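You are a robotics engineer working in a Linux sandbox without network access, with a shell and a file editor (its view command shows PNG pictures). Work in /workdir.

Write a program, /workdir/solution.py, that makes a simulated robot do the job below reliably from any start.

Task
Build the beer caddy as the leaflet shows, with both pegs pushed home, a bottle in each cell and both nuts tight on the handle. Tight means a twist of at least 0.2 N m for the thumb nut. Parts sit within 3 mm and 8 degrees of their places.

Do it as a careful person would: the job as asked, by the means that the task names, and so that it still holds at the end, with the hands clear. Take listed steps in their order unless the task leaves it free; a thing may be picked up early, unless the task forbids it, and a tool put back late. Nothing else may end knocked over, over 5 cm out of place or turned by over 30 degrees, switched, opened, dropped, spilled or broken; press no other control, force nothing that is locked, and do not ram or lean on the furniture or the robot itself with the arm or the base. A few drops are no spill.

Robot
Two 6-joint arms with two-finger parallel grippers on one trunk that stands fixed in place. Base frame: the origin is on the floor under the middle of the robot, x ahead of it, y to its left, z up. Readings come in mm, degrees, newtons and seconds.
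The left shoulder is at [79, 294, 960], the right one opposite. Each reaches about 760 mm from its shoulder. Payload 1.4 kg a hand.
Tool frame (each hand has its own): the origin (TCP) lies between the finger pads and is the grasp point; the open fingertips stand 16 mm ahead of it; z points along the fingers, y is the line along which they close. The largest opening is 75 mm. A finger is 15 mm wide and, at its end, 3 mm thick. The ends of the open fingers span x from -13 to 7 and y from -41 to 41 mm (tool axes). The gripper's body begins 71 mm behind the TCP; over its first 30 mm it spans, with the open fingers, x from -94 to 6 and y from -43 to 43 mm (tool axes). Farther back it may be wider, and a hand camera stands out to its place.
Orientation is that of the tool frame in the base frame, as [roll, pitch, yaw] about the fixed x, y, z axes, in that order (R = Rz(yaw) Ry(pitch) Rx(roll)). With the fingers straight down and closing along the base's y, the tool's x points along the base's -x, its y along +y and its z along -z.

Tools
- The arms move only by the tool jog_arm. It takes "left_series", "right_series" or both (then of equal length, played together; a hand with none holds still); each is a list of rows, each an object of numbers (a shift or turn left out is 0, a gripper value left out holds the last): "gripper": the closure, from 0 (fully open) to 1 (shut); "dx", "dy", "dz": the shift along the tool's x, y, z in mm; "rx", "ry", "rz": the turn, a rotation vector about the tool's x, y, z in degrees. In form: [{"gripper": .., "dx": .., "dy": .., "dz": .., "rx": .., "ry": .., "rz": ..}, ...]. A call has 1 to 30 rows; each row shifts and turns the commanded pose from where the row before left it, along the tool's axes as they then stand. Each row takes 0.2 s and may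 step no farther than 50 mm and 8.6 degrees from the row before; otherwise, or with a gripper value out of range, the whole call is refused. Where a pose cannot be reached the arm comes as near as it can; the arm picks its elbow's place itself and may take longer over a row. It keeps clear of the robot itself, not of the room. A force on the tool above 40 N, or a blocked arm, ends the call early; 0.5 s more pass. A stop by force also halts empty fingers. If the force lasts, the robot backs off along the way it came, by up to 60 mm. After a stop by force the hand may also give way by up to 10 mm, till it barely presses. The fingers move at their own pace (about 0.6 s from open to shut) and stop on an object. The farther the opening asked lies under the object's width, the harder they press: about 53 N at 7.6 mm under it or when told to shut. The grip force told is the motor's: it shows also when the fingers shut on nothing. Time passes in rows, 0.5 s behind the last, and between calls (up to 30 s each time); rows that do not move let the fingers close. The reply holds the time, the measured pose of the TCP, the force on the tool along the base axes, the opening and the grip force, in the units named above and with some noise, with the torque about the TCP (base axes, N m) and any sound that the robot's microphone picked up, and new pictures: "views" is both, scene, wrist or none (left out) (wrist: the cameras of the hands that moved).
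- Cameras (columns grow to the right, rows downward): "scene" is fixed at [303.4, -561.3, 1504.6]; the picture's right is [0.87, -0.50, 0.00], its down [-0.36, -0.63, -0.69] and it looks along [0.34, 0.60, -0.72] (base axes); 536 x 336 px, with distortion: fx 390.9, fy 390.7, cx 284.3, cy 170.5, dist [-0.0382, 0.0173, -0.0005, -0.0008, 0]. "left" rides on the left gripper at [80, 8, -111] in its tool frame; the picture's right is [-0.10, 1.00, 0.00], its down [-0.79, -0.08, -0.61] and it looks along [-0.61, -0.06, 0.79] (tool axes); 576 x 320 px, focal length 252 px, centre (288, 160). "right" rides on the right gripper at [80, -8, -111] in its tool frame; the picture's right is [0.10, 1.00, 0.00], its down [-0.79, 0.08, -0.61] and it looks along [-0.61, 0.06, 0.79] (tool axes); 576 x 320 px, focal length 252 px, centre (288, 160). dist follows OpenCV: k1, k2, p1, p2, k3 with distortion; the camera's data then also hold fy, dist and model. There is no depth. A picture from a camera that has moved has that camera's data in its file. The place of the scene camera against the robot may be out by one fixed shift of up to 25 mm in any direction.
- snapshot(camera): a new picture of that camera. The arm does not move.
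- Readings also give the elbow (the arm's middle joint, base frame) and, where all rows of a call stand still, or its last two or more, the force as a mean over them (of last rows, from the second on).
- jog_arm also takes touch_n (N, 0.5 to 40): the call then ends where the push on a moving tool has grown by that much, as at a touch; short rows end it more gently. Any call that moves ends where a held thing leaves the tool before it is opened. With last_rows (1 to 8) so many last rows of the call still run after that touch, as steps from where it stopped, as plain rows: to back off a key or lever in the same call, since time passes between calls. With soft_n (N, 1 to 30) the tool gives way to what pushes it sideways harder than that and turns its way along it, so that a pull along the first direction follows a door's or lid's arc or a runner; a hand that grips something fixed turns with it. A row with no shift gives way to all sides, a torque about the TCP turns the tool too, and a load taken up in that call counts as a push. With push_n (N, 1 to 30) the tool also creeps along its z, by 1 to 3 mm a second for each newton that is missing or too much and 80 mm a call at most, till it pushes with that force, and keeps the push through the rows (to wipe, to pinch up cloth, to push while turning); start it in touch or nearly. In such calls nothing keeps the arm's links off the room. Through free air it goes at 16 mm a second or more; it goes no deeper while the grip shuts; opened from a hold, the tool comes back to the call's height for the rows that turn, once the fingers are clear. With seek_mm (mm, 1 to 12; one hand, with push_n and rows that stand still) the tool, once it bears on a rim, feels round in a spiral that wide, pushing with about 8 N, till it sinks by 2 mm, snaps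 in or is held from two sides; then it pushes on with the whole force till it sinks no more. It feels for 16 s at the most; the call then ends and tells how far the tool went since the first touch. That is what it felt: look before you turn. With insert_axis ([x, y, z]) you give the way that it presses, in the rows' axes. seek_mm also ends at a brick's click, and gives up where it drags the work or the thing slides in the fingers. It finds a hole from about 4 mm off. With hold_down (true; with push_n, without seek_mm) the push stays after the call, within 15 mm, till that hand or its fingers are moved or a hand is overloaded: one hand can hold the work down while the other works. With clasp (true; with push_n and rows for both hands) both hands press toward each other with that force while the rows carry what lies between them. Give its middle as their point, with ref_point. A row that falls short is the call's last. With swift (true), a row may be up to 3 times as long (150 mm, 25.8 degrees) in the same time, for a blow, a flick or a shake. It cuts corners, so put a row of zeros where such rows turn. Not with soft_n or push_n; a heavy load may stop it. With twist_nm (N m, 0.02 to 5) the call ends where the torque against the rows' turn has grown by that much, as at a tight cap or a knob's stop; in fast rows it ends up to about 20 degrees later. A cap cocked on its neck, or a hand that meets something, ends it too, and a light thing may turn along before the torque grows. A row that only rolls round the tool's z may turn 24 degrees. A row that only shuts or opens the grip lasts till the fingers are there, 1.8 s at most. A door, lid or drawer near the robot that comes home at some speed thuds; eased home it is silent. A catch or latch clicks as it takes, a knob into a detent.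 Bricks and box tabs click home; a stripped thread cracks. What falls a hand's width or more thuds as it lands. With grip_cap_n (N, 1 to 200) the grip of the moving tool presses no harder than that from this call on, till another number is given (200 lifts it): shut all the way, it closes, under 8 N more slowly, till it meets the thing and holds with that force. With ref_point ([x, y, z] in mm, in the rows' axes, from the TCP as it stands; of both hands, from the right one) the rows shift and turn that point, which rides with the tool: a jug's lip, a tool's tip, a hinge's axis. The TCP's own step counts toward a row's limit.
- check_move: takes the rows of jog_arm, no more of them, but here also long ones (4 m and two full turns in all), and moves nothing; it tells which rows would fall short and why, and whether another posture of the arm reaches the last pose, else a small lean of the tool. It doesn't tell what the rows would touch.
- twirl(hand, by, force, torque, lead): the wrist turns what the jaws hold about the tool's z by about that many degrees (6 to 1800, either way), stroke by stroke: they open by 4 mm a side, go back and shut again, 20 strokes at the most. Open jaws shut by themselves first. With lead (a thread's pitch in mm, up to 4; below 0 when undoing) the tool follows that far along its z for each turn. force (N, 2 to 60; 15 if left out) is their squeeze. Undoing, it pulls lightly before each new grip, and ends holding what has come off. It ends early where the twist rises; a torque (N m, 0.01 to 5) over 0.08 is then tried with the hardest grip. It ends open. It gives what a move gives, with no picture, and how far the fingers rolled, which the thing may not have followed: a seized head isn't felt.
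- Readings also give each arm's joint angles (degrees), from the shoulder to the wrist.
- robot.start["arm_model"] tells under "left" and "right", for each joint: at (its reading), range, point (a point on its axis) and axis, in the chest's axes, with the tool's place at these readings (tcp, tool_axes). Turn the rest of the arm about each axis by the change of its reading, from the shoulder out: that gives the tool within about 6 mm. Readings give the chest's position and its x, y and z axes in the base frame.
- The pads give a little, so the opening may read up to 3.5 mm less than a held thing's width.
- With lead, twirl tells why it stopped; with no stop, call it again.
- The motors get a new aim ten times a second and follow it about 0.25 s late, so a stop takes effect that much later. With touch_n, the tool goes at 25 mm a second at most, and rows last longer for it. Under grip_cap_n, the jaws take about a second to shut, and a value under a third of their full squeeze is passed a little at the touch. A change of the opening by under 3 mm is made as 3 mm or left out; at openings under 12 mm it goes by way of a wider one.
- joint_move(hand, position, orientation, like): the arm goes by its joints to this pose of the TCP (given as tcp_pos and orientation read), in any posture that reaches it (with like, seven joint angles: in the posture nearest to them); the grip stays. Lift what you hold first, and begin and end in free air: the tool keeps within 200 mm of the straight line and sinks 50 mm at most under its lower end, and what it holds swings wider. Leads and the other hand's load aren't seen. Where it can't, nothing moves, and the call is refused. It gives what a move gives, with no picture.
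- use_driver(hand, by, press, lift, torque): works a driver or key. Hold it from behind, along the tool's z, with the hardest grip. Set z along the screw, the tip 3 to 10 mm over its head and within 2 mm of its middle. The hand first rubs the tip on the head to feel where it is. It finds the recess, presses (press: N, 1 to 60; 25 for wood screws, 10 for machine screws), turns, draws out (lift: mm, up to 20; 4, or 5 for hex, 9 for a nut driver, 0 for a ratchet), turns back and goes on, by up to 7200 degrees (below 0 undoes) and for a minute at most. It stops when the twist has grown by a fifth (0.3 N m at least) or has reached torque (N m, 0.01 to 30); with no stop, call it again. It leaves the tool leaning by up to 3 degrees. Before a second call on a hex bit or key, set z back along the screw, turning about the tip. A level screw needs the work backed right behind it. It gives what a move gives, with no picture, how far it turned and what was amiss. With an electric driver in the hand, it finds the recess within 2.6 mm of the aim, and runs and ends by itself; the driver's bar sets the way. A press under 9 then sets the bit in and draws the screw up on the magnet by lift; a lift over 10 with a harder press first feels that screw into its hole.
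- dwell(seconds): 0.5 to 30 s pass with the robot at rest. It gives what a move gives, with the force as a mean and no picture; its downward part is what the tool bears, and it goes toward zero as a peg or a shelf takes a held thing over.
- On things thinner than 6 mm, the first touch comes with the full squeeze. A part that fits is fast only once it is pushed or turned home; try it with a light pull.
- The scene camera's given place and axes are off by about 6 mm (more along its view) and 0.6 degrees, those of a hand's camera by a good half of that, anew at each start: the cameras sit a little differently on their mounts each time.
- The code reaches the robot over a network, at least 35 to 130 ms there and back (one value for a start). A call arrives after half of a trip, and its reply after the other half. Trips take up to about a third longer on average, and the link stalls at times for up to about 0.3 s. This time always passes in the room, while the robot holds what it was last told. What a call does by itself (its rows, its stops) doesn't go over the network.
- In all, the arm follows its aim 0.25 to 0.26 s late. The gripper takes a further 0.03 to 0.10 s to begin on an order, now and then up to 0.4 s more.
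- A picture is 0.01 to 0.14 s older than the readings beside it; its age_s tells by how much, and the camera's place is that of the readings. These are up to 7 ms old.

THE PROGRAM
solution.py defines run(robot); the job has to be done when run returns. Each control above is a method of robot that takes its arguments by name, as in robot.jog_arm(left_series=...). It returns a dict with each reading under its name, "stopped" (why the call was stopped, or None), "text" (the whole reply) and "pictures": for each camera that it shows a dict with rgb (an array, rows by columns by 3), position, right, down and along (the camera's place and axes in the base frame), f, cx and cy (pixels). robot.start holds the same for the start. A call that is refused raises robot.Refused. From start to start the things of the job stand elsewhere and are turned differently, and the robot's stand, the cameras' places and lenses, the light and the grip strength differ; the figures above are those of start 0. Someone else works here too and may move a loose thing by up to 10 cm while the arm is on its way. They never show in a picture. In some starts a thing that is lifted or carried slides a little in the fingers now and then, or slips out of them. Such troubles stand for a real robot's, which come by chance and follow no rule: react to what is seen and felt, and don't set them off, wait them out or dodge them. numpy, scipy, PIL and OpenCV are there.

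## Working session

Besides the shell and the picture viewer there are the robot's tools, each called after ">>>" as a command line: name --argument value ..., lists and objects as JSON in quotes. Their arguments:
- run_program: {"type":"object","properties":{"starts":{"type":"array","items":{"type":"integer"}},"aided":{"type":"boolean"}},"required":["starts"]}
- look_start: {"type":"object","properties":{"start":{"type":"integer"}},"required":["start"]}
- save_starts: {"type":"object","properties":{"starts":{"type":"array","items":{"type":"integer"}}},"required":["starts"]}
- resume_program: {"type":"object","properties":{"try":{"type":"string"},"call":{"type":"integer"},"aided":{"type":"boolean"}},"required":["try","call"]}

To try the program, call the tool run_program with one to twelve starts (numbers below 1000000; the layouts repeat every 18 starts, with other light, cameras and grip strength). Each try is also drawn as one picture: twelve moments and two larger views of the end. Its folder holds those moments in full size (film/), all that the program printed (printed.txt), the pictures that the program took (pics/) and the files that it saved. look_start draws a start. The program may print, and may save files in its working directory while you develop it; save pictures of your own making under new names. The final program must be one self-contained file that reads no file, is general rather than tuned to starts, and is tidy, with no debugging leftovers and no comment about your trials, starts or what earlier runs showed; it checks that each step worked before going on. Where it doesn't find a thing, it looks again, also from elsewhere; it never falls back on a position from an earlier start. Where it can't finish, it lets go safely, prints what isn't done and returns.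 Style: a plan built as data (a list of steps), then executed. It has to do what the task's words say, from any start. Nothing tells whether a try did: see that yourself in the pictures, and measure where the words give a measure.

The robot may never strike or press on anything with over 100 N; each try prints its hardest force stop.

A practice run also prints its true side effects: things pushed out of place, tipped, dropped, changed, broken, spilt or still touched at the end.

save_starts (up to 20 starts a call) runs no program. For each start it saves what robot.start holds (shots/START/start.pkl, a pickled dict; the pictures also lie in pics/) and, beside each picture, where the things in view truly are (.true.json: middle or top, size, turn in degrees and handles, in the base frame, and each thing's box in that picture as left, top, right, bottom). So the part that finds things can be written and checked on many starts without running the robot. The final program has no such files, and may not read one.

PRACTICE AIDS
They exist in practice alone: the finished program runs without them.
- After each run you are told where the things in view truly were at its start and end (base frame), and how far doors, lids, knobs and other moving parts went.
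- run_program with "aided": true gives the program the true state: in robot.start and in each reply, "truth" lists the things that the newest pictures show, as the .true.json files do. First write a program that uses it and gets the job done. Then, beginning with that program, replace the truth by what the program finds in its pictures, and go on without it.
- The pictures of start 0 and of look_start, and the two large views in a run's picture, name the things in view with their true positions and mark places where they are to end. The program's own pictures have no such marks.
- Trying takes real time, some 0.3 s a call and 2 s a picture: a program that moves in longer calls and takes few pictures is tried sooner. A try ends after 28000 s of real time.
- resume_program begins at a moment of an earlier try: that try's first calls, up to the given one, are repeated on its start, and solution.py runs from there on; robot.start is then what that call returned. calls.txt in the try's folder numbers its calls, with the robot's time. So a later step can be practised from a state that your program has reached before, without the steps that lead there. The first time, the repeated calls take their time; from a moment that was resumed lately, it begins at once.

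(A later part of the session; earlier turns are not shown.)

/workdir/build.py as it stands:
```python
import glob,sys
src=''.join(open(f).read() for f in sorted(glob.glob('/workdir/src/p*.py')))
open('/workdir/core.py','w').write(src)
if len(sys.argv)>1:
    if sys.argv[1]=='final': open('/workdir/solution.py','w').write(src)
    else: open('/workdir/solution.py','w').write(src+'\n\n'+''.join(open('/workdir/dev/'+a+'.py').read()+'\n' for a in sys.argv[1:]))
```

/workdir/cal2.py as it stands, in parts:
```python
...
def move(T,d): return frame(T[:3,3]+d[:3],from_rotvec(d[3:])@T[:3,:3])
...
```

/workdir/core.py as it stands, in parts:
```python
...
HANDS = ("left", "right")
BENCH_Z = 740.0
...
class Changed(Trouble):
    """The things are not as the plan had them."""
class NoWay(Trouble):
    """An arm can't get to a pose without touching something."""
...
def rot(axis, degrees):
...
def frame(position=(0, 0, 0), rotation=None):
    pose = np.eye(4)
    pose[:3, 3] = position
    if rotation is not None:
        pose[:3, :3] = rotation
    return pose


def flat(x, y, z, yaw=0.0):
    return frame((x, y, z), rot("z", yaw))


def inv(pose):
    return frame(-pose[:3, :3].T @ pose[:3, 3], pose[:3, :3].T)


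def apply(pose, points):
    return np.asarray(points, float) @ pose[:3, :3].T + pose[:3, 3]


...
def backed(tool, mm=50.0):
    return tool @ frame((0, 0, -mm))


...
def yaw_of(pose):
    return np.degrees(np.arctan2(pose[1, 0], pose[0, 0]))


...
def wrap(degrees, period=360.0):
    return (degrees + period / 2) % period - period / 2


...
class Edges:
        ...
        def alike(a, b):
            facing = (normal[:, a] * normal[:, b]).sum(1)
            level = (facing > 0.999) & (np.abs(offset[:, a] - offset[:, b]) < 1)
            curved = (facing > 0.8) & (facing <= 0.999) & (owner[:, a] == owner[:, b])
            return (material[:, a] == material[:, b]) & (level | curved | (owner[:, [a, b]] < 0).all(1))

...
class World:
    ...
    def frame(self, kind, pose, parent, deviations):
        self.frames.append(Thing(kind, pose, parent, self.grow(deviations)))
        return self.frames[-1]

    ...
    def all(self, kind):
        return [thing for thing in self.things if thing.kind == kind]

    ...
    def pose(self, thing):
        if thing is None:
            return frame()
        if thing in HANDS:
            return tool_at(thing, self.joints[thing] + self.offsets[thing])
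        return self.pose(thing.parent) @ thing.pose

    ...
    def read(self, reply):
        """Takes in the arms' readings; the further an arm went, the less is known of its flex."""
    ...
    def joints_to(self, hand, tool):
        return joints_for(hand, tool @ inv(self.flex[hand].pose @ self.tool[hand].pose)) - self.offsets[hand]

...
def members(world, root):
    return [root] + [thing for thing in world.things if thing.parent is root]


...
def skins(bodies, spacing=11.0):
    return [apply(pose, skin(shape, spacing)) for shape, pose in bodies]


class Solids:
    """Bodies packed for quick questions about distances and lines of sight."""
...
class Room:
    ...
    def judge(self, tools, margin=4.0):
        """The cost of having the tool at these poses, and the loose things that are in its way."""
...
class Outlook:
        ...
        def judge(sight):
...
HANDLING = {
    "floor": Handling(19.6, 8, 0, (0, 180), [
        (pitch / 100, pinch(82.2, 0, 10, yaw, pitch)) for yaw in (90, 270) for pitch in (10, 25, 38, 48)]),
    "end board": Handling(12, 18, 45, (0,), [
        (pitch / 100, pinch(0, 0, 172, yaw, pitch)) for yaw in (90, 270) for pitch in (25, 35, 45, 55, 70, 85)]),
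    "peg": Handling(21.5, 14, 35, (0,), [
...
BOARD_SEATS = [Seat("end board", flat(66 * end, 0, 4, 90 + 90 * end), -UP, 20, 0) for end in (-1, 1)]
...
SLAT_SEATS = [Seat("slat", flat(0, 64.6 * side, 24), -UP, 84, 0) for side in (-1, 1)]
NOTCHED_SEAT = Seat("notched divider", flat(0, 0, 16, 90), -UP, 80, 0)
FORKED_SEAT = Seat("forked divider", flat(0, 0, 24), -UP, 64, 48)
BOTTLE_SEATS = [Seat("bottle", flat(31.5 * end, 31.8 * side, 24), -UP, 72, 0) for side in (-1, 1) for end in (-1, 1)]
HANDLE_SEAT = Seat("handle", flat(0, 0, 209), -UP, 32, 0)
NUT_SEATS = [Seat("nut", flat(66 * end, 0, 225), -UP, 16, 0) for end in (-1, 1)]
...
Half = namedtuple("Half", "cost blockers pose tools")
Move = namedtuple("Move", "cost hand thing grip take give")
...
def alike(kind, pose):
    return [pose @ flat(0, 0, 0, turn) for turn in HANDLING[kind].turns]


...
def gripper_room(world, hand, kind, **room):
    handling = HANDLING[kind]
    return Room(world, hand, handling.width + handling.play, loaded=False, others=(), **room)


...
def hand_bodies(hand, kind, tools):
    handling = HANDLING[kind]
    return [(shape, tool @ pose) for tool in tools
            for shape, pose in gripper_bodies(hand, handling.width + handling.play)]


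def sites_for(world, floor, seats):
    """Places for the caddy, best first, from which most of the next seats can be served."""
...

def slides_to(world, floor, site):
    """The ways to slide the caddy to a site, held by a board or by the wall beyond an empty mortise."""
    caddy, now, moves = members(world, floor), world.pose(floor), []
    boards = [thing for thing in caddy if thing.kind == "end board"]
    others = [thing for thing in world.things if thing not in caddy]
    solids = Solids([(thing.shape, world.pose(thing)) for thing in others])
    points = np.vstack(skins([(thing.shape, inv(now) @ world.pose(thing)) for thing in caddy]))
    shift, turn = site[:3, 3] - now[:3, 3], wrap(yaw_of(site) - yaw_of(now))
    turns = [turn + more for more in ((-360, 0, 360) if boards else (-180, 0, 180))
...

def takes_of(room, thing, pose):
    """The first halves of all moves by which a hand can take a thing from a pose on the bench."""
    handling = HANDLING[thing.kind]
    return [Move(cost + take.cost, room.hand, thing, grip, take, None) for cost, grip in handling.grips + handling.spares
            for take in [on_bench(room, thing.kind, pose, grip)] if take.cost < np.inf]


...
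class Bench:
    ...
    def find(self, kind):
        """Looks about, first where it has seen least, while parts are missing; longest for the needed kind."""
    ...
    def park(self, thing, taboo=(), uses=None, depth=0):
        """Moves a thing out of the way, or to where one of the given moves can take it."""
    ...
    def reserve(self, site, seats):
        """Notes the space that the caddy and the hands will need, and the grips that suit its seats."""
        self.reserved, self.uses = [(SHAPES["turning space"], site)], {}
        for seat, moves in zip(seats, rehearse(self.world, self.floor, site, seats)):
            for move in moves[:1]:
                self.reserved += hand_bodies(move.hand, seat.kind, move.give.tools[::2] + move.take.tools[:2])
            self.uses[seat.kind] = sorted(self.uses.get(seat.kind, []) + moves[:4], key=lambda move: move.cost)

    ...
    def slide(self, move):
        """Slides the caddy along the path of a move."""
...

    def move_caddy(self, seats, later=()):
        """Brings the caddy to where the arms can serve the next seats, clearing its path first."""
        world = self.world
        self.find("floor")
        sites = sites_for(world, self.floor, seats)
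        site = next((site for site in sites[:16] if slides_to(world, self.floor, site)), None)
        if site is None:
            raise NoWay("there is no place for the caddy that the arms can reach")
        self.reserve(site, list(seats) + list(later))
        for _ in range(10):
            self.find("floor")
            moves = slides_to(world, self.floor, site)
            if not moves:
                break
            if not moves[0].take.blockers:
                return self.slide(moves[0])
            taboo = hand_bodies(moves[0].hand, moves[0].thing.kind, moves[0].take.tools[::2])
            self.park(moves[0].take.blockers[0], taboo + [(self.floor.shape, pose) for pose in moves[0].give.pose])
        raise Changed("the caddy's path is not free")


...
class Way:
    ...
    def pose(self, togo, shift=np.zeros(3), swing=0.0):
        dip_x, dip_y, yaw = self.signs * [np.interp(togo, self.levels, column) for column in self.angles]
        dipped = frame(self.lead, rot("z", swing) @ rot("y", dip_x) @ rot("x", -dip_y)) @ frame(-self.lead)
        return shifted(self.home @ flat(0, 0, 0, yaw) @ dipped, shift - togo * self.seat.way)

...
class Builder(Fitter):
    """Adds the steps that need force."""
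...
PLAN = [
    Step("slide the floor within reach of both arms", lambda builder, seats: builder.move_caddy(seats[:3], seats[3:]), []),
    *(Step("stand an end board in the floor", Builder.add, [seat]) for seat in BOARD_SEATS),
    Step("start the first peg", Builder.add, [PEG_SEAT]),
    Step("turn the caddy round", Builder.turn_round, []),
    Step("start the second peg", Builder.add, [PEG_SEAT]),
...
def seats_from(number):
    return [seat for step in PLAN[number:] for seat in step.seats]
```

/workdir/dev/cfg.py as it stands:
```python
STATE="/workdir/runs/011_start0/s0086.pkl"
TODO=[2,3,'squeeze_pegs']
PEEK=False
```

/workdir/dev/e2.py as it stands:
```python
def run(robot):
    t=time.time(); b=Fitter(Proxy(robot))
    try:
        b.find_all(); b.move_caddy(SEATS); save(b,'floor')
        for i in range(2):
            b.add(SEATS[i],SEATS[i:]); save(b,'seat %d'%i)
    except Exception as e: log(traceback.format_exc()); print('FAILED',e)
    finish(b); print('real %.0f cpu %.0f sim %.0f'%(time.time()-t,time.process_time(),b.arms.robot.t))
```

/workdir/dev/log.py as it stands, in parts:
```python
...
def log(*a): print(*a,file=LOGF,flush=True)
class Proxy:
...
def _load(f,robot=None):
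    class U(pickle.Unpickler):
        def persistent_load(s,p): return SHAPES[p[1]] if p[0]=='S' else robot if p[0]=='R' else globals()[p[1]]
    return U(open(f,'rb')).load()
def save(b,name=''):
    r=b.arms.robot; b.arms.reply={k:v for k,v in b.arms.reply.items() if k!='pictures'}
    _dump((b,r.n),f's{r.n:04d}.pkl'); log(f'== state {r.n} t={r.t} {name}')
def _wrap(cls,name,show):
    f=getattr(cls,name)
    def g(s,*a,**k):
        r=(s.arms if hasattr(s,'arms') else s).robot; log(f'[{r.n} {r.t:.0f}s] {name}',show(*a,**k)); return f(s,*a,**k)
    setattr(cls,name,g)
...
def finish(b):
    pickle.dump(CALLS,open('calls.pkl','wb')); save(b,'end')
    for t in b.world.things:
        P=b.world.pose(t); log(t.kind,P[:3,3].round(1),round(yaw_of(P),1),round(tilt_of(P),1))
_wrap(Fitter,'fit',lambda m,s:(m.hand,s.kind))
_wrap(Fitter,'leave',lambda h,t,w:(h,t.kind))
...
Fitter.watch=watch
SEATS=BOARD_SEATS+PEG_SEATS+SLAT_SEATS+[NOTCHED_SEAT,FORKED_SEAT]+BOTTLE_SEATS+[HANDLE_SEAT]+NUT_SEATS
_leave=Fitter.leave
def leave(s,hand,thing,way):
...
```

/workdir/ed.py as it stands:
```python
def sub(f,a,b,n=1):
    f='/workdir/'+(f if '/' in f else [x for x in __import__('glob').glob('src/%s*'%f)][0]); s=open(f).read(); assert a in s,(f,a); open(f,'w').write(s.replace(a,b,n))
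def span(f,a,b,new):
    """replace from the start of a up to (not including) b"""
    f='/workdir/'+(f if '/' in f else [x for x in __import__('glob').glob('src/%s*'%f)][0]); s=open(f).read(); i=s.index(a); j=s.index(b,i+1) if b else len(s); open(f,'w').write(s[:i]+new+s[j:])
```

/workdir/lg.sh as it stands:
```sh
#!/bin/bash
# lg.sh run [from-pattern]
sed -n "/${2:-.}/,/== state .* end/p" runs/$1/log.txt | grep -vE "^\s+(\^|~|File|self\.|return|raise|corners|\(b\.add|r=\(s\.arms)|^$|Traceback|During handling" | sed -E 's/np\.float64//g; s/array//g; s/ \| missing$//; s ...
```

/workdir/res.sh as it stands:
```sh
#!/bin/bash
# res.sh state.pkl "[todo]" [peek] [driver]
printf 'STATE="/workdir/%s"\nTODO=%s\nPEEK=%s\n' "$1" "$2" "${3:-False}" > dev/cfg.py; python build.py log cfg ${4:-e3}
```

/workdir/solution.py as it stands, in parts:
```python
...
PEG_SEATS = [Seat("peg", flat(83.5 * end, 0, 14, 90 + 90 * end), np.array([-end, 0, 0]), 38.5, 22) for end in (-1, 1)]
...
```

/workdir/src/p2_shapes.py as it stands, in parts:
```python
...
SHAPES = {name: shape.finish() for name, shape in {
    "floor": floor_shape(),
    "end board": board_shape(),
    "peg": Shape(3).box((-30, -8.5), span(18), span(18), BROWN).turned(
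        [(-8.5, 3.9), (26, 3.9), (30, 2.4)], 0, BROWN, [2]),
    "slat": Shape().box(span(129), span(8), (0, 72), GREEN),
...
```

```bash
cd /workdir && export OMP_NUM_THREADS=1; python - <<'E'
from ed import *
span('p8','def slides_to(','def takes_of(','''def slides_between(world, floor, start, site):
    """The ways to slide the caddy from one site to another, held by a board or by the wall beyond an empty mortise."""
    built = {thing: inv(world.pose(floor)) @ world.pose(thing) for thing in members(world, floor)}
    boards, moves = [thing for thing in built if thing.kind == "end board"], []
    others = [thing for thing in world.things if thing not in built]
    solids = Solids([(thing.shape, world.pose(thing)) for thing in others])
    points = np.vstack(skins([(thing.shape, pose) for thing, pose in built.items()]))
    shift, turn = site[:3, 3] - start[:3, 3], wrap(yaw_of(site) - yaw_of(start))
    turns = [turn + more for more in ((0,) if boards else (-180, 0, 180)) if abs(turn + more) < 130]
    for turn, lead in itertools.product(turns, (1.0, 2.0, 0.5)):
        path = [frame(start[:3, 3] + share ** (1 / lead) * shift, rot("z", share * turn) @ start[:3, :3])
                for share in np.linspace(0, 1, 9)]
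        gaps = np.array([solids.gaps(apply(pose, points)) for pose in path])
        swept = [thing for thing, gap in zip(others, gaps.T) if gap[1:].min() < min(12, gap[0] - 1)]
        if not all(map(is_loose, swept)):
            continue
        for hand, thing in itertools.product(HANDS, boards or [floor]):
            room = gripper_room(world, hand, thing.kind, ignore=list(built))
            rest = [(part.shape, start @ pose) for part, pose in built.items() if part is not thing]
            alone = gripper_room(world, hand, thing.kind, ignore=world.things, extra=rest)
            for (cost, grip), held in itertools.product(HANDLING[thing.kind].grips, alike(thing.kind, built[thing])):
                tools = [pose @ held @ grip for pose in path]
                tools = [backed(tools[0])] + tools + [backed(tools[-1])]
                reach, blockers = room.judge(tools)
                rolls = [world.joints_to(hand, tool)[5] for tool in tools]
                if reach < np.inf and alone.judge(tools[:2])[0] < np.inf and np.abs(np.diff(rolls)).max() < 60:
                    blockers = blockers + [blocker for blocker in swept if blocker not in blockers]
                    cost += reach + 3 * len(swept) + abs(turn) / 200 + 0.1 * (lead != 1)
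                    take = Half(0, blockers, start @ held, tools)
                    moves.append(Move(cost, hand, thing, grip, take, Half(0, [], path, tools)))
    return sorted(moves, key=lambda move: move.cost)


def route_to(world, floor, sites):
    """The stops by which the caddy can be slid to one of some sites: that site, and one before it if need be."""
    now, random, routes = world.pose(floor), world.random, []
    for site in sites[:16]:
        if slides_between(world, floor, now, site):
            return [site]
    for turn in range(200 * bool(sites)):
        site = sites[random.integers(min(len(sites), 1 + turn // 20))]
        angle = wrap(yaw_of(site) - yaw_of(now))
        angle -= 360 * np.sign(angle) * (abs(angle) > 110 and turn % 2)
        place = (now[:2, 3] + site[:2, 3]) / 2 + random.normal(size=2) * min(20 + turn / 2, 60) - (0, 20)
        stop = flat(max(place[0], site[0, 3]), place[1], BENCH_Z, yaw_of(now) + random.uniform(0.35, 0.65) * angle)
        first = slides_between(world, floor, now, stop)
        second = first and slides_between(world, floor, stop, site)
        if second:
            routes.append((first[0].cost + second[0].cost, [stop, site]))
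        if len(routes) >= 6:
            break
    return min(routes, key=lambda route: route[0])[1] if routes else None


''')
span('p9','    def move_caddy(',None,'''    def slide_to(self, site):
        """Slides the caddy to a site, clearing its path first."""
        for _ in range(10):
            self.find("floor")
            moves = slides_between(self.world, self.floor, self.world.pose(self.floor), site)
            if not moves:
                break
            if not moves[0].take.blockers:
                return self.slide(moves[0])
            taboo = hand_bodies(moves[0].hand, moves[0].thing.kind, moves[0].take.tools[::2])
            self.park(moves[0].take.blockers[0], taboo + [(SHAPES["turning space"], pose) for pose in moves[0].give.pose])
        raise Changed("the caddy's path is not free")

    def move_caddy(self, seats, later=()):
        """Brings the caddy to where the arms can serve the next seats."""
        self.find("floor")
        route = route_to(self.world, self.floor, sites_for(self.world, self.floor, seats))
        if route is None:
            raise NoWay("there is no place for the caddy that the arms can reach")
        self.reserve(route[-1], list(seats) + list(later))
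        for site in route:
            self.slide_to(site)
''')
E
python build.py; (python m4.py "[0,2]" 99 > v/o1.txt 2>&1 &  python m4.py "[1,3]" 99 > v/o2.txt 2>&1; wait); cat v/o1.txt v/o2.txt
```

```text
0 131s cpu, 928s sim l:h l:floor @473,96,114 l:end l:end r:peg l:peg l:end @450,-21,-180 r:end @388,30,116 l:peg l:peg r:peg l:slat l:slat r:notched l:forked l:b r:b r:b r:b l:h l:nut r:nut [17] 
2 140s cpu, 903s sim l:h r:nut r:floor @464,-9,104 l:end l:end r:peg r:b r:peg l:end @385,26,-173 r:end @385,1,123 r:peg r:peg l:slat l:slat r:notched l:forked l:b r:b r:b r:b l:h r:nut r:nut [17] 
1 107s cpu, 640s sim l:h l:floor @540,87,108 l:end l:end l:b l:b r:peg l:peg l:end @495,54,-165 l:nut r:end @435,55,126 r:peg l:slat l:slat r:notched l:forked l:b FAIL the left arm has no free way add>fetch>take>grasp>grasp>reach>travel>way
3 163s cpu, 1031s sim l:h l:floor @405,52,114 l:end l:end r:b r:peg r:b r:peg l:peg l:end @350,-18,-171 r:end @350,-5,126 l:peg r:peg r:peg l:slat l:slat r:notched l:forked l:b r:b l:b r:b l:h l:nut r:nut [17] 
```

```bash
cd /workdir && export OMP_NUM_THREADS=1; python - <<'E'
from ed import *
sub('dev/log.py',"_wrap(Fitter,'fit',lambda m,s:(m.hand,s.kind))","_wrap(Fitter,'fit',lambda h,t,s,e:(h,s.kind))")
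sub('dev/log.py',"SEATS=BOARD_SEATS+PEG_SEATS+SLAT_SEATS+[NOTCHED_SEAT,FORKED_SEAT]+BOTTLE_SEATS+[HANDLE_SEAT]+NUT_SEATS\n","")
open('dev/e2.py','w').write('''def run(robot):
    t=time.time()
    if STATE:
        b,n=_load(STATE,None); b.arms.robot=Proxy(robot,n); b.world.read(robot.start); b.arms.reply=robot.start
    else: b=Builder(Proxy(robot))
    try:
        for i in TODO:
            if isinstance(i,str): exec(i); continue
            for k in range(3):
                try: PLAN[i].action(b,seats_from(i)); break
                except Changed as e:
                    log('CHANGED',e); print('changed',e)
                    if k==2 or any(b.world.held(h) for h in HANDS): raise
            save(b,'step %d'%i)
    except Exception as e: log(traceback.format_exc()); print('FAILED',e)
    finish(b); print('real %.0f cpu %.0f sim %.0f'%(time.time()-t,time.process_time(),b.arms.robot.t))
''')
open('res.sh','w').write('''#!/bin/bash
# res.sh state.pkl|- "[todo]" [peek] [driver]
S="\\"/workdir/$1\\""; [ "$1" = - ] && S=None
printf 'STATE=%s\\nTODO=%s\\nPEEK=%s\\n' "$S" "$2" "${3:-False}" > dev/cfg.py; python build.py log cfg ${4:-e2}
''')
E
./res.sh - "range(9)"; cat src/p4*.py
```

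```text
# ---------------------------------------------------------------- what is known, and how well

FLEX = np.array([1.3, 1.3, 1.3, 0.25, 0.25, 0.25])
EXACT = np.zeros(6)


def spread(x, y=None, z=0.1, tilt=0.1, yaw=0.1):
    return np.array([x, x if y is None else y, z, tilt, tilt, yaw])


def carried(jacobian, lever):
    """The errors of a frame's origin, taken to a point that is fixed to the frame."""
    return np.vstack([jacobian[:3] + np.radians(np.cross(jacobian[3:].T, lever)).T, jacobian[3:]])


def camera_mount(hand):
    place = np.array([80.0, 8.0 * side_of(hand), -111.5])
    along = unit([0, 0, -7.9] - place)
    right = unit(np.cross(along, UP))
    return frame(place, np.c_[right, np.cross(along, right), along])


class Thing:
    """A body or frame; its pose is kept relative to its parent (a thing, a hand's name or None)."""

    def __init__(self, kind, pose, parent, slot):
        self.kind, self.pose, self.parent, self.slot = kind, pose, parent, slot
        self.misses = 0
        self.seat = None

    @property
    def shape(self):
        return SHAPES[self.kind]


class World:
    """A Kalman filter over the arms' hidden errors and the poses of all things."""

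    def __init__(self):
        self.cov = np.zeros((0, 0))
        self.random = np.random.default_rng(1)
        self.frames, self.things = [], []
        self.bench = None
        self.joints, self.opening, self.offsets, self.offset_slot = {}, {}, {}, {}
        self.flex, self.tool, self.camera, self.fingers = {}, {}, {}, {}
        for hand in HANDS:
            self.offsets[hand], self.offset_slot[hand] = np.zeros(6), self.grow([1.2, 1.5, 1.5, 2, 2, 2])
            self.flex[hand] = self.frame("flex", frame(), hand, FLEX)
            self.tool[hand] = self.frame("tool", frame(), self.flex[hand], spread(2.5, z=2.5, tilt=1.5, yaw=1.5))
            self.camera[hand] = self.frame("camera", camera_mount(hand), self.tool[hand],
                                           spread(2.8, z=3.2, tilt=0.35, yaw=0.35))
            self.fingers[hand] = [self.frame(kind, frame(), self.tool[hand], spread(0.1, 0.25))
                                  for kind in ("finger +", "finger -")]

    def grow(self, deviations):
        self.cov = np.pad(self.cov, (0, 6))
        self.cov[-6:, -6:] = np.diag(np.square(deviations))
        return slice(len(self.cov) - 6, len(self.cov))

    def frame(self, kind, pose, parent, deviations):
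        self.frames.append(Thing(kind, pose, parent, self.grow(deviations)))
        return self.frames[-1]

    def add(self, kind, pose, deviations, parent=None):
        self.things.append(self.frame(kind, pose, parent, deviations))
        return self.things[-1]

    def all(self, kind):
        return [thing for thing in self.things if thing.kind == kind]

    def held(self, hand):
        return next((thing for thing in self.things if thing.parent is self.tool[hand]), None)

    def snapshot(self):
        return (self.cov.copy(), dict(self.offsets), list(self.things), [(f, f.pose) for f in self.frames])

    def restore(self, snapshot):
        cov, offsets, things, frames = snapshot
        self.cov, self.offsets, self.things = cov.copy(), dict(offsets), list(things)
        self.frames = [thing for thing, _ in frames]
        for thing, pose in frames:
            thing.pose = pose

    def pose(self, thing):
        if thing is None:
            return frame()
        if thing in HANDS:
            return tool_at(thing, self.joints[thing] + self.offsets[thing])
        return self.pose(thing.parent) @ thing.pose

    def locate(self, thing):
        """A thing's pose in the base frame, and how the state's errors shift and turn it."""
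        jacobian = np.zeros((6, len(self.cov)))
        if thing is None:
            return frame(), jacobian
        if thing in HANDS:
            tool, places, axes = chain(thing, self.joints[thing] + self.offsets[thing])
            jacobian[:, self.offset_slot[thing]] = np.c_[np.radians(np.cross(axes, tool[:3, 3] - places)), axes].T
            return tool, jacobian
        parent, jacobian = self.locate(thing.parent)
        jacobian = carried(jacobian, parent[:3, :3] @ thing.pose[:3, 3])
        jacobian[:3, thing.slot.start:thing.slot.start + 3] += parent[:3, :3]
        jacobian[3:, thing.slot.start + 3:thing.slot.stop] += parent[:3, :3]
        return parent @ thing.pose, jacobian

    def relative(self, thing, base):
        """How the state's errors move a thing against another one, along the base frame's axes."""
        (pose, own), (there, common) = self.locate(thing), self.locate(base)
        return own - carried(common, pose[:3, 3] - there[:3, 3])

    def doubt(self, thing, base, point):
        """Covariance of a thing's shift at a point, and of its turn, against another thing."""
        jacobian = carried(self.relative(thing, base), point - self.pose(thing)[:3, 3])
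        return jacobian @ self.cov @ jacobian.T

    def correct(self, error):
        for hand in HANDS:
            self.offsets[hand] = self.offsets[hand] + error[self.offset_slot[hand]]
        for thing in self.frames:
            step = error[thing.slot]
            thing.pose = frame(thing.pose[:3, 3] + step[:3], from_rotvec(step[3:]) @ thing.pose[:3, :3])

    def loosen(self, thing, deviations, about=None):
        """Adds doubt to a thing's pose, in the given frame or else along the base's axes."""
        origin = self.pose(thing)[:3, 3]
        about = frame(origin) if about is None else about
        root = carried(np.kron(np.eye(2), about[:3, :3]) * deviations, origin - about[:3, 3])
        root = np.kron(np.eye(2), self.pose(thing.parent)[:3, :3].T) @ root
        self.cov[thing.slot, thing.slot] += root @ root.T

    def tie(self, thing, jacobian):
        """Makes a thing's error follow from the state's errors as the jacobian tells."""
        rows = jacobian @ self.cov
        self.cov[thing.slot], self.cov[:, thing.slot] = rows, rows.T
        self.cov[thing.slot, thing.slot] = rows @ jacobian.T

    def attach(self, thing, parent):
        """From now on the thing moves with this parent."""
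        jacobian, there = self.relative(thing, parent), self.pose(parent)
        thing.pose, thing.parent = inv(there) @ self.pose(thing), parent
        self.tie(thing, np.kron(np.eye(2), there[:3, :3].T) @ jacobian)

    def put(self, thing, parent, pose, deviations):
        """Forgets what was known of a thing; its doubt is given along the parent's axes."""
        thing.pose, thing.parent, thing.misses = pose, parent, 0
        self.cov[thing.slot], self.cov[:, thing.slot] = 0, 0
        self.cov[thing.slot, thing.slot] = np.diag(np.square(deviations))

    def read(self, reply):
        """Takes in the arms' readings; the further an arm went, the less is known of its flex."""
        for hand in HANDS:
            turn = Rotation.from_euler("xyz", reply[hand + "_orientation"], degrees=True).as_matrix()
            joints = joints_for(hand, frame(reply[hand + "_tcp_pos"], turn))
            kept = np.exp(-norm(joints - self.joints.get(hand, joints)) / 90)
            self.joints[hand], self.opening[hand] = joints, reply[hand + "_gripper_width"]
            flex = self.flex[hand]
            flex.pose = between(frame(), flex.pose, kept)
            self.cov[flex.slot] *= kept
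            self.cov[:, flex.slot] *= kept
            self.cov[flex.slot, flex.slot] += np.diag((1 - kept ** 2) * FLEX ** 2)
            for finger, way in zip(self.fingers[hand], (1, -1)):
                finger.pose = frame((0, way * self.opening[hand] / 2, 0))

    def tool_for(self, hand, joints):
        """Where the tool truly is when the joints read so."""
        return tool_at(hand, joints + self.offsets[hand]) @ self.flex[hand].pose @ self.tool[hand].pose

    def joints_to(self, hand, tool):
        return joints_for(hand, tool @ inv(self.flex[hand].pose @ self.tool[hand].pose)) - self.offsets[hand]

    def arm_bodies(self, hand, joints, opening):
        """An arm as (shape, pose) bodies: two fingers, the hand, its camera and the links."""
        tool = self.tool_for(hand, joints)
        bodies = [(shape, tool @ pose) for shape, pose in gripper_bodies(hand, opening)]
        _, places, axes = chain(hand, joints + self.offsets[hand])
        return bodies + [(SHAPES[kind], link_frame(start, end, axes[1]))
                         for start, end, kind in zip(places[1:4], places[2:5], ("link", "link", "wrist"))]

    def bodies(self, viewer):
        """All that a hand's camera may see, as things and as (shape, pose) bodies."""
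        things = self.things + self.fingers["left"] + self.fingers["right"]
        bodies = [(thing.shape, self.pose(thing)) for thing in things]
        bodies.append((SHAPES[viewer + " hand"], self.pose(self.tool[viewer])))
        hand = other(viewer)
        return things, bodies + self.arm_bodies(hand, self.joints[hand], self.opening[hand])[2:]

    def fit(self, hand, view, group, least=0.45):
        """Matches a group of things to a view and learns from those that agree with it.

        Gives, for each thing in view, the agreement and the amount of outline that it rests on."""
        relative = np.vstack([self.relative(thing, self.camera[hand]) for thing in group])
        values, ways = np.linalg.eigh(relative @ self.cov @ relative.T)
        ways, sizes = ways[:, values > 1e-5], np.sqrt(values[values > 1e-5])
        gain, root = self.cov @ relative.T @ (ways / sizes), (ways * sizes).reshape(len(group), 6, -1)
        before, error = self.snapshot(), np.zeros(len(sizes))
        for turn in range(3):
            things, bodies = self.bodies(hand)
            numbers = [things.index(thing) for thing in group]
            edges = Edges(view, self.pose(self.camera[hand]), bodies, numbers)
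            if edges.weight.sum() < 2:
                self.restore(before)
                return {}
            effect = np.zeros((len(edges.body), len(sizes)))
            for number, block in zip(numbers, root):
                own = edges.body == number
                lever = edges.point[own] - bodies[number][1][:3, 3]
                effect[own] = np.c_[edges.pull[own], np.radians(np.cross(lever, edges.pull[own]))] @ block
            chosen, start = np.arange(len(effect)), -effect @ error
            reach = np.clip(3 * np.percentile(np.linalg.norm(effect, axis=1), 85), 4, 45)
            edges.measure(int(reach if turn == 0 else min(reach, 7)))
            if turn == 0:
                error = edges.search(chosen, start, effect, self.random)
            error, _ = edges.settle(chosen, start, effect, error)
            expected = start + effect @ error
            self.restore(before)
            if np.percentile(np.abs(expected), 90) < 1.5 or turn == 2:
                break
            self.correct(gain @ error)
        scores, trusted = {}, np.zeros(len(effect), bool)
        for thing, number in zip(group, numbers):
            own = edges.body == number
            if edges.weight[own].sum() >= 2:
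                scores[thing] = edges.agreement(own, expected[own]), float(edges.weight[own].sum())
                trusted |= own & (scores[thing][0] >= least)
        if trusted.any():
            effect = effect[trusted]
            error, weight = edges.settle(chosen[trusted], start[trusted], effect, error, (0.9, 0.7))
            left = np.linalg.inv(np.eye(len(error)) + (effect.T * weight) @ effect)
            self.correct(gain @ error)
            self.cov -= gain @ (np.eye(len(error)) - left) @ gain.T
            self.cov = (self.cov + self.cov.T) / 2
        return scores
```

>>> run_program --starts '[0]'

```text
start 0: the program ran to its end; ended at 558 s after 286 calls; force stops 0; side effects: none; picture: runs/021_start0/film.png
truly, at the start (base frame, mm): caddy floor middle [545.0, 105.0, 752.0], turned -95.0 degrees; end board middle [595.0, 372.0, 862.0], turned -90.0 degrees; locking peg middle [488.0, -77.0, 749.0], turned -64.0 degrees; side slat middle [360.0, 320.0, 780.0], turned -90.0 degrees; end board middle [595.0, 308.0, 862.0], turned 90.0 degrees; locking peg middle [337.0, -39.0, 749.0], turned -96.0 degrees; side slat middle [412.0, 320.0, 780.0], turned -90.0 degrees; notched divider middle [415.0, -205.0, 780.0], turned 0.0 degrees; forked divider middle [464.0, 320.0, 776.0], turned -90.0 degrees; handle bar middle [408.0, 45.0, 748.0], turned -93.0 degrees; stubby bottle middle [608.0, -130.0, 824.0], turned -159.0 degrees; stubby bottle middle [684.0, 173.0, 824.0], turned 79.0 degrees; stubby bottle middle [772.0, -205.0, 824.0], turned -4.0 degrees; stubby bottle middle [610.0, -219.0, 824.0], turned -113.0 degrees; thumb nut middle [649.0, -59.0, 747.0], turned 141.0 degrees; thumb nut middle [367.0, -151.0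, 747.0], turned -162.0 degrees
truly, at the end (base frame, mm): caddy floor middle [389.0, 107.0, 752.0], turned 131.0 degrees; end board middle [432.0, 58.0, 863.0], turned 131.0 degrees; locking peg middle [443.0, 43.0, 754.0], turned -132.0 degrees; side slat middle [340.0, 66.0, 800.0], turned -49.0 degrees; end board middle [345.0, 158.0, 862.0], turned -49.0 degrees; locking peg middle [334.0, 172.0, 754.0], turned -132.0 degrees; side slat middle [437.0, 150.0, 800.0], turned -49.0 degrees; notched divider middle [415.0, -205.0, 780.0], turned 0.0 degrees; forked divider middle [464.0, 320.0, 776.0], turned -90.0 degrees; handle bar middle [478.0, 453.0, 748.0], turned -3.0 degrees; stubby bottle middle [608.0, -130.0, 824.0], turned -159.0 degrees; stubby bottle middle [684.0, 173.0, 824.0], turned 79.0 degrees; stubby bottle middle [772.0, -205.0, 824.0], turned -4.0 degrees; stubby bottle middle [610.0, -219.0, 824.0], turned -113.0 degrees; thumb nut middle [436.0, -111.0, 747.0], turned 150.0 degrees; white hose middle [385.0, -396.0, 744.0]
changed the peg is not where it was
real 609 cpu 98 sim 558
```

View /workdir/runs/021_start0/film.png

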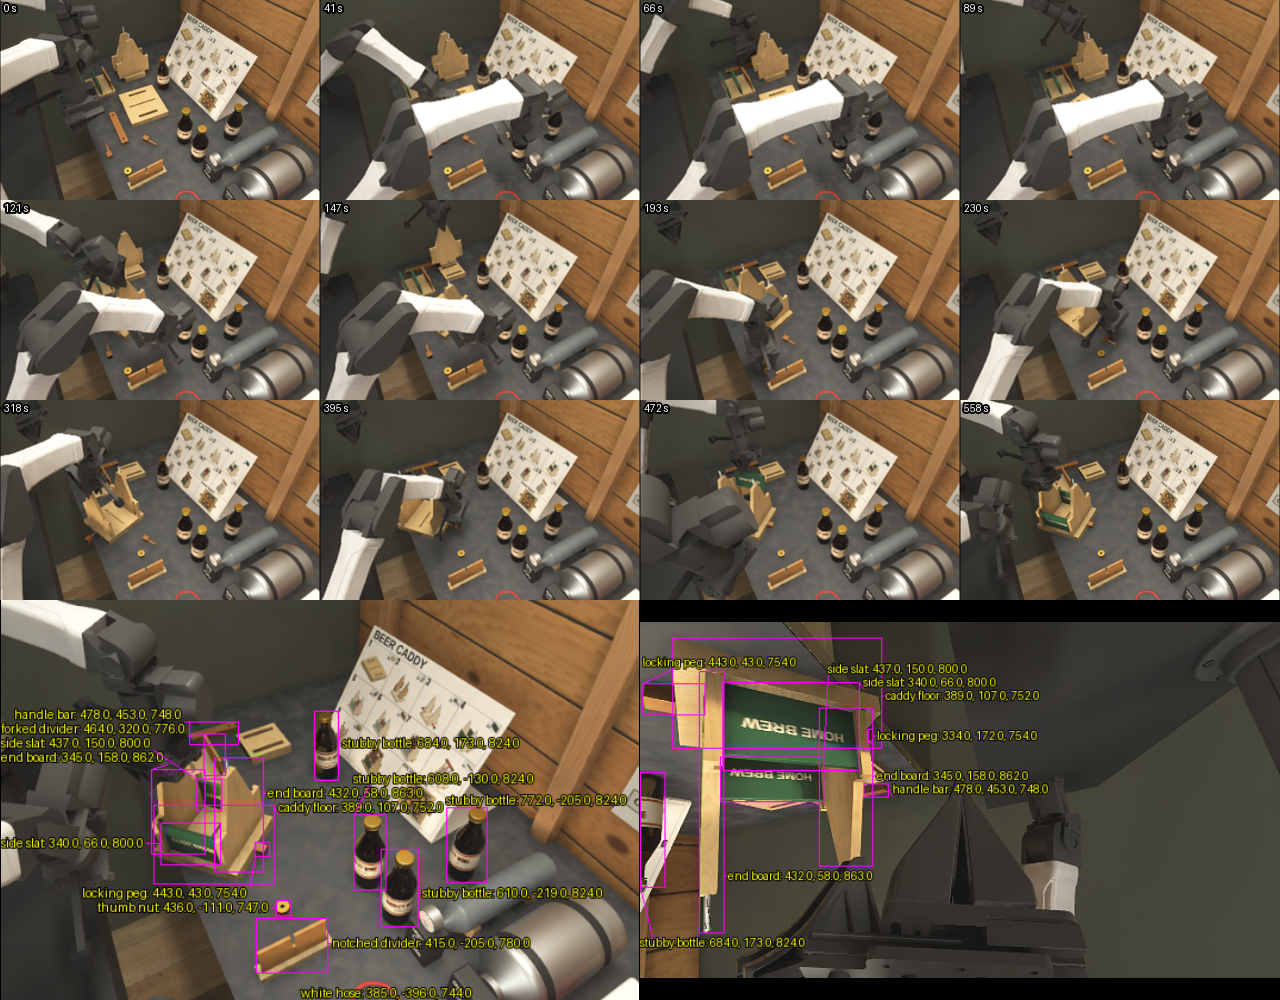

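```bash
cd /workdir && W=150 ./lg.sh 021_start0 | grep -v "look" | head -150
```

```text
[6 23s] grasp ('left', 'handle', ([424., 36., 740.]), (3.0))
[16 46s] set_down (([496., 444., 740.]), -4)
[24 66s] slide (([463., 77., 740.]), 110)
[24 66s] grasp ('left', 'floor', ([561., 94., 740.]), (0.9))
== state 34 t=85.5 step 0
[34 86s] grasp ('left', 'end board', ([613., 297., 744.]), (1.8))
[42 98s] fit ('left', 'end board')
 before watch togo 40.5 off [-1.6 -1.4 0. ] turn [-0.4 0.2 -0.3] sd [7.31 3.04 2.26 0.81 2.11 0.38]
 after watch togo 37.9 off [1.3 2.4 0. ] turn [ 0.2 -0.2 -0.3] sd [0.19 0.32 0.15 0.07 0.09 0.1 ]
 lead_in [1 1 1] togo 23.2 off [-0.9 -0.9 0. ] turn [-0.1 0.1 -0.2] sd [0.47 0.57 0.4 0.12 0.1 0.14]
 press 55 rows 4 goal 19.2 f 0.5 -> togo 19.3 off [-0. 0.5 0. ] turn [ 0. 0. -0.1] F [ 0.2 0.1 -0.8]
 press 56 rows 5 goal 11.3 f 0.5 -> togo 11.0 off [-0.3 -0.6 0. ] turn [-0.2 0.1 -0. ] F [-2. 1.1 -2.5]
 press 57 rows 6 goal 0.0 f 0.5 -> togo 1.1 off [-0.6 0.2 0. ] turn [-0. -0.1 -0.1] F [-0.2 -0.9 4.3]
[57 129s] leave ('left', 'end board')
 left at togo 0.5 off [-0.2 0.2 0. ] turn [-0.2 0.3 -0.2] sd [0.17 0.29 0.13 0.1 0.08 0.21]
== state 61 t=132.7 step 1
[61 133s] grasp ('left', 'end board', ([613., 360., 744.]), (1.7))
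[69 147s] fit ('left', 'end board')
 before watch togo 41.5 off [-0.7 -1.6 0. ] turn [-0.2 -0. 0. ] sd [6.88 2.9 2.19 0.76 1.95 0.51]
 after watch togo 42.8 off [-0.6 -0.5 0. ] turn [-0.2 0.1 -0.2] sd [0.18 0.31 0.17 0.07 0.1 0.12]
 lead_in [-1 -1 1] togo 21.8 off [0.9 1.3 0. ] turn [ 0.2 -0.3 -0.1] sd [0.2 0.4 0.24 0.1 0.08 0.11]
 press 79 rows 4 goal 17.8 f 0.5 -> togo 16.8 off [ 0.1 -0.1 -0. ] turn [0. 0.3 0. ] F [ 0. 0.3 -0.1]
 press 80 rows 5 goal 8.8 f 0.5 -> togo 6.3 off [-1.1 1.2 0. ] turn [0.1 0.6 0.1] F [-1.5 1.8 -1.3]
 press 81 rows 5 goal 0.0 f 0.5 -> togo 0.9 off [-0.8 0.6 0. ] turn [ 0.2 0.1 -0.1] F [-0.2 -0.3 1.2]
[81 169s] leave ('left', 'end board')
 left at togo 0.1 off [0.1 0.1 0. ] turn [0.1 0. 0.1] sd [0.18 0.26 0.18 0.1 0.1 0.13]
== state 85 t=172.9 step 2
[85 173s] grasp ('right', 'peg', ([348., -48., 749.]), (2.0))
[85 173s] rest left
CHANGED the peg is not where it was
[89 183s] grasp ('right', 'nut', ([ 377., -161., 740.]), (2.6))
[97 201s] set_down (([ 453., -116., 740.]), 30)
[104 213s] grasp ('right', 'peg', ([ 386., -109., 749.]), (2.1))
[112 224s] fit ('right', 'peg')
 before watch togo 58.9 off [ 0. -0.5 0.2] turn [-0.2 -0. -0.3] sd [1.98 1.38 1.97 0.78 2. 0.38]
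 after watch togo 60.3 off [ 0. -0. -2.3] turn [ 0.7 -0.4 -0.1] sd [0.33 0.22 0.28 0.31 0.69 0.29]
 move 115 right rows 4 err [-2.7 -1.5 -4.8] [-0.4 0.6 -0.2] F [-1.6 -0.2 -0.8] w 20.8
 lead_in [1 1 1] togo 39.7 off [ 0. -0.5 0.5] turn [-0.1 -0. -0. ] sd [0.43 0.38 0.4 0.24 0.44 0.28]
 press 122 rows 4 goal 35.7 f 0.5 -> togo 36.4 off [ 0. -0.2 0.4] turn [-0. 0.1 -0.1] F [-1.3 -2.3 0. ]
 press 123 rows 5 goal 28.4 f 0.5 -> togo 31.3 off [ 0. -0.7 -0.1] turn [-0. 0.4 0. ] F [-1.2 -1. -1.2]
 press 124 rows 6 goal 22.0 f 0.5 -> togo 26.7 off [ 0. -0.7 0.2] turn [-0.1 0.7 -0.4] F [-1. -1.8 -0.2]
 press 125 rows 22 goal 24.7 f 1.3 -> togo 20.3 off [ 0. -0.3 0.5] turn [-0.2 -0.5 0.6] F [ 1.8 0.8 -1.8]
[125 247s] leave ('right', 'peg')
 left at togo 22.6 off [ 0. 0.1 -0.9] turn [-0. -2.1 -0.2] sd [0.23 0.18 0.26 0.43 0.6 0.27]
== state 129 t=250.1 step 3
[129 250s] slide (([406., 88., 740.]), -165)
[129 250s] grasp ('left', 'end board', ([443., 145., 744.]), (1.4))
[129 250s] rest right
 move 139 left rows 40 err [10.3 -0.7 1.5] [-0.8 -1.8 1.4] F [-0.9 -0.8 0.2] w 11.6
[142 308s] slide (([403., 100., 740.]), 127)
[142 308s] grasp ('right', 'end board', ([363., 64., 744.]), (1.2))
[142 308s] rest left
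 move 152 right rows 32 err [-1.9 1.1 2.7] [0.3 0. 1.5] F [ 0.3 -1.5 0.8] w 11.6
== state 155 t=332.9 step 4
[155 333s] grasp ('right', 'peg', ([500., -87., 749.]), (2.9))
[163 346s] set_down (([ 363., -101., 749.]), -139)
[170 360s] grasp ('right', 'peg', ([ 363., -102., 749.]), (2.3))
[179 377s] fit ('right', 'peg')
 before watch togo 57.7 off [ 0. 1.2 -1.7] turn [ 0.2 -0.1 0.2] sd [1.84 1.7 2.01 1.36 1.66 0.4 ]
 after watch togo 58.8 off [ 0. 1.3 -2.6] turn [ 1.2 -0.6 0.5] sd [0.24 0.3 0.29 0.47 0.58 0.29]
 lead_in [1 1 1] togo 40.0 off [ 0. -1.3 0.4] turn [-0.3 0.1 -0.2] sd [0.4 0.42 0.41 0.31 0.38 0.26]
 press 190 rows 4 goal 36.0 f 0.5 -> togo 36.2 off [ 0. -0.1 0. ] turn [-0.1 0.1 -0. ] F [ 0.8 0. -0.4]
 press 191 rows 5 goal 28.2 f 0.5 -> togo 34.1 off [ 0. -0.7 -0.1] turn [-0.1 0.9 -0.3] F [-0.2 -0.7 -1. ]
 press 192 rows 22 goal 32.1 f 1.3 -> togo 27.6 off [ 0. 0.2 -1.5] turn [ 0.1 -1. 0.3] F [ 1.1 -0.2 -1.3]
 press 193 rows 4 goal 22.0 f 0.5 -> togo 20.1 off [ 0. -0.3 -0.5] turn [-0. -0.3 0.4] F [ 2.9 1.3 -0.8]
[193 402s] leave ('right', 'peg')
 left at togo 22.1 off [ 0. -0. -0.6] turn [ 0.1 -1.6 -0.1] sd [0.19 0.22 0.28 0.46 0.54 0.27]
== state 197 t=405.1 step 5
== state 226 t=447.5 step 6
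[226 448s] grasp ('left', 'slat', ([430., 312., 744.]), (2.0))
[234 461s] fit ('left', 'slat')
[234 461s] rest right
 before watch togo 101.5 off [-1.8 1. 0. ] turn [-0.1 -0.1 -0.1] sd [2.25 2.84 2.44 1.57 1.3 0.4 ]
 after watch togo 99.5 off [-2.2 1.9 0. ] turn [ 0.1 0.4 -0.1] sd [0.19 0.2 0.18 0.14 0.12 0.11]
 lead_in [-1 1 1] togo 85.3 off [-0.5 0.1 0. ] turn [-0.1 0.1 -0. ] sd [0.33 0.41 0.3 0.14 0.13 0.13]
 press 247 rows 4 goal 81.3 f 0.5 -> togo 81.7 off [ 0.4 -0.5 0. ] turn [ 0.1 -0. 0.1] F [-0.4 0.6 0.6]
 press 248 rows 5 goal 73.7 f 0.5 -> togo 72.8 off [-0.3 -0. 0. ] turn [ 0.8 -0.1 -0.2] F [1.9 0.5 0.7]
 press 249 rows 8 goal 56.8 f 0.5 -> togo 56.1 off [-0. 0.2 0. ] turn [-0.1 -0.4 0. ] F [ 0.3 0.3 -0.4]
 press 250 rows 9 goal 36.1 f 0.5 -> togo 35.2 off [ 1.1 -0.6 0. ] turn [-0. -0.2 -0. ] F [0.5 0.3 0.2]
 press 251 rows 9 goal 15.2 f 0.5 -> togo 13.4 off [-0.2 1.1 0. ] turn [ 0. -0.2 -0. ] F [-0.2 0.6 -0.2]
 press 252 rows 7 goal 0.0 f 0.5 -> togo 0.7 off [ 0.7 -0.7 0. ] turn [ 0. -0.2 0.1] F [0.1 0.1 2.6]
[252 497s] leave ('left', 'slat')
 left at togo 0.2 off [ 0.2 -0.2 0. ] turn [-0.2 -0.2 -0.3] sd [0.29 0.27 0.38 0.38 0.34 0.15]
== state 256 t=501.0 step 7
[256 501s] grasp ('left', 'slat', ([378., 314., 744.]), (2.1))
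[264 512s] fit ('left', 'slat')
[264 512s] rest right
 before watch togo 103.4 off [-0.5 -0.6 0. ] turn [ 0. -0.2 -0.3] sd [2.45 2.74 2.22 1.61 1.33 0.41]
 after watch togo 102.0 off [1.2 0.7 0. ] turn [-0.1 -0.3 -0.2] sd [0.2 0.21 0.31 0.18 0.18 0.19]
 lead_in [-1 -1 1] togo 86.0 off [0.7 0.3 0. ] turn [ 0. -0.1 -0.1] sd [0.29 0.28 0.26 0.15 0.16 0.18]
 press 277 rows 4 goal 82.0 f 0.5 -> togo 81.0 off [ 0.5 -0.3 0. ] turn [-0.1 -0.3 0.2] F [ 0.1 -0.5 0.2]
 press 278 rows 5 goal 73.0 f 0.5 -> togo 71.9 off [1.2 0.2 0. ] turn [-0.9 -0.1 0.1] F [-0.6 0.8 -0.3]
 press 279 rows 8 goal 55.9 f 0.5 -> togo 55.6 off [0.3 0.3 0. ] turn [-0.1 -0.3 0.1] F [0.1 0.2 0. ]
 press 280 rows 9 goal 35.6 f 0.5 -> togo 33.6 off [0.3 0.3 0. ] turn [0.3 0. 0.1] F [0.2 0.3 0.4]
 press 281 rows 9 goal 13.6 f 0.5 -> togo 13.1 off [-0.2 1.3 0. ] turn [0.1 0. 0.1] F [ 0.2 0.3 -0.2]
 press 282 rows 7 goal 0.0 f 0.5 -> togo 0.9 off [-0.3 -0. 0. ] turn [0.1 0. 0.2] F [-0.4 0.2 3.4]
[282 554s] leave ('left', 'slat')
 left at togo 0.2 off [ 0.2 -0.8 0. ] turn [ 0.2 0. -0.2] sd [0.27 0.27 0.4 0.22 0.23 0.16]
== state 286 t=558.0 step 8
== state 286 t=558.0 end
slat rack [430.5 313.4 740. ] -0.9 0.1
slat [354.4 59.9 764.2] -50.5 0.2
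slat [453.3 142.2 764.1] -50.7 0.4
forked divider [482.7 312.7 744.1] -90.8 0.3
board rack [614.1 328.7 740.5] -0.9 0.2
end board [361.4 151.6 744.2] -50.3 0.1
end board [445.9 50. 744.3] 129.8 0.1
floor [403.8 100.6 740. ] 129.7 0.1
bottle [ 621.1 -230.3 740. ] 4.3 0.0
bottle [ 783. -218.8 740. ] 3.7 0.0
bottle [ 620.1 -140.6 739.9] 3.5 0.1
handle [498.8 445.4 740. ] -4.1 0.0
peg [457.6 36.1 753.3] 130.0 0.3
nut [ 448. -119. 739.8] 30.1 0.0
divider stand [ 425.2 -212.9 740.1] -0.8 0.1
notched divider [ 425.4 -212.7 744.2] -0.9 0.2
nut [662.9 -70.3 740. ] 0.6 0.0
bottle [701. 162.2 739.9] -0.2 0.0
peg [350.4 164.8 754. ] -50.3 0.4
```

```bash
cd /workdir && ./res.sh runs/021_start0/s0286.pkl "range(9,16)"
```

```text
(no output)
```

>>> resume_program --try "021_start0" --call 286

```text
start 0: the program ran to its end; ended at 1078 s after 273 calls; force stops 0; side effects: none; picture: runs/022_start0/film.png
truly, at the start (base frame, mm): caddy floor middle [545.0, 105.0, 752.0], turned -95.0 degrees; end board middle [595.0, 372.0, 862.0], turned -90.0 degrees; locking peg middle [488.0, -77.0, 749.0], turned -64.0 degrees; side slat middle [360.0, 320.0, 780.0], turned -90.0 degrees; end board middle [595.0, 308.0, 862.0], turned 90.0 degrees; locking peg middle [337.0, -39.0, 749.0], turned -96.0 degrees; side slat middle [412.0, 320.0, 780.0], turned -90.0 degrees; notched divider middle [415.0, -205.0, 780.0], turned 0.0 degrees; forked divider middle [464.0, 320.0, 776.0], turned -90.0 degrees; handle bar middle [408.0, 45.0, 748.0], turned -93.0 degrees; stubby bottle middle [608.0, -130.0, 824.0], turned -159.0 degrees; stubby bottle middle [684.0, 173.0, 824.0], turned 79.0 degrees; stubby bottle middle [772.0, -205.0, 824.0], turned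 -4.0 degrees; stubby bottle middle [610.0, -219.0, 824.0], turned -113.0 degrees; thumb nut middle [649.0, -59.0, 747.0], turned 141.0 degrees; thumb nut middle [367.0, -151.0, 747.0], turned -162.0 degrees
truly, at the end (base frame, mm): caddy floor middle [389.0, 107.0, 752.0], turned 131.0 degrees; end board middle [432.0, 57.0, 863.0], turned 131.0 degrees; locking peg middle [443.0, 43.0, 754.0], turned -132.0 degrees; side slat middle [340.0, 65.0, 800.0], turned -50.0 degrees; end board middle [346.0, 158.0, 862.0], turned -49.0 degrees; side slat middle [438.0, 149.0, 800.0], turned -50.0 degrees; notched divider middle [389.0, 107.0, 792.0], turned 41.0 degrees; forked divider middle [389.0, 107.0, 796.0], turned 132.0 degrees; handle bar middle [389.0, 107.0, 957.0], turned -49.0 degrees; stubby bottle middle [393.0, 154.0, 848.0], turned -109.0 degrees; stubby bottle middle [432.0, 106.0, 848.0], turned 15.0 degrees; stubby bottle middle [344.0, 109.0, 848.0], turned 47.0 degrees; stubby bottle middle [385.0, 60.0, 848.0], turned -125.0 degrees; thumb nut middle [649.0, -59.0, 747.0], turned 141.0 degrees; thumb nut middle [436.0, -111.0, 747.0], turned 150.0 degrees
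real 772 cpu 57 sim 1078
```

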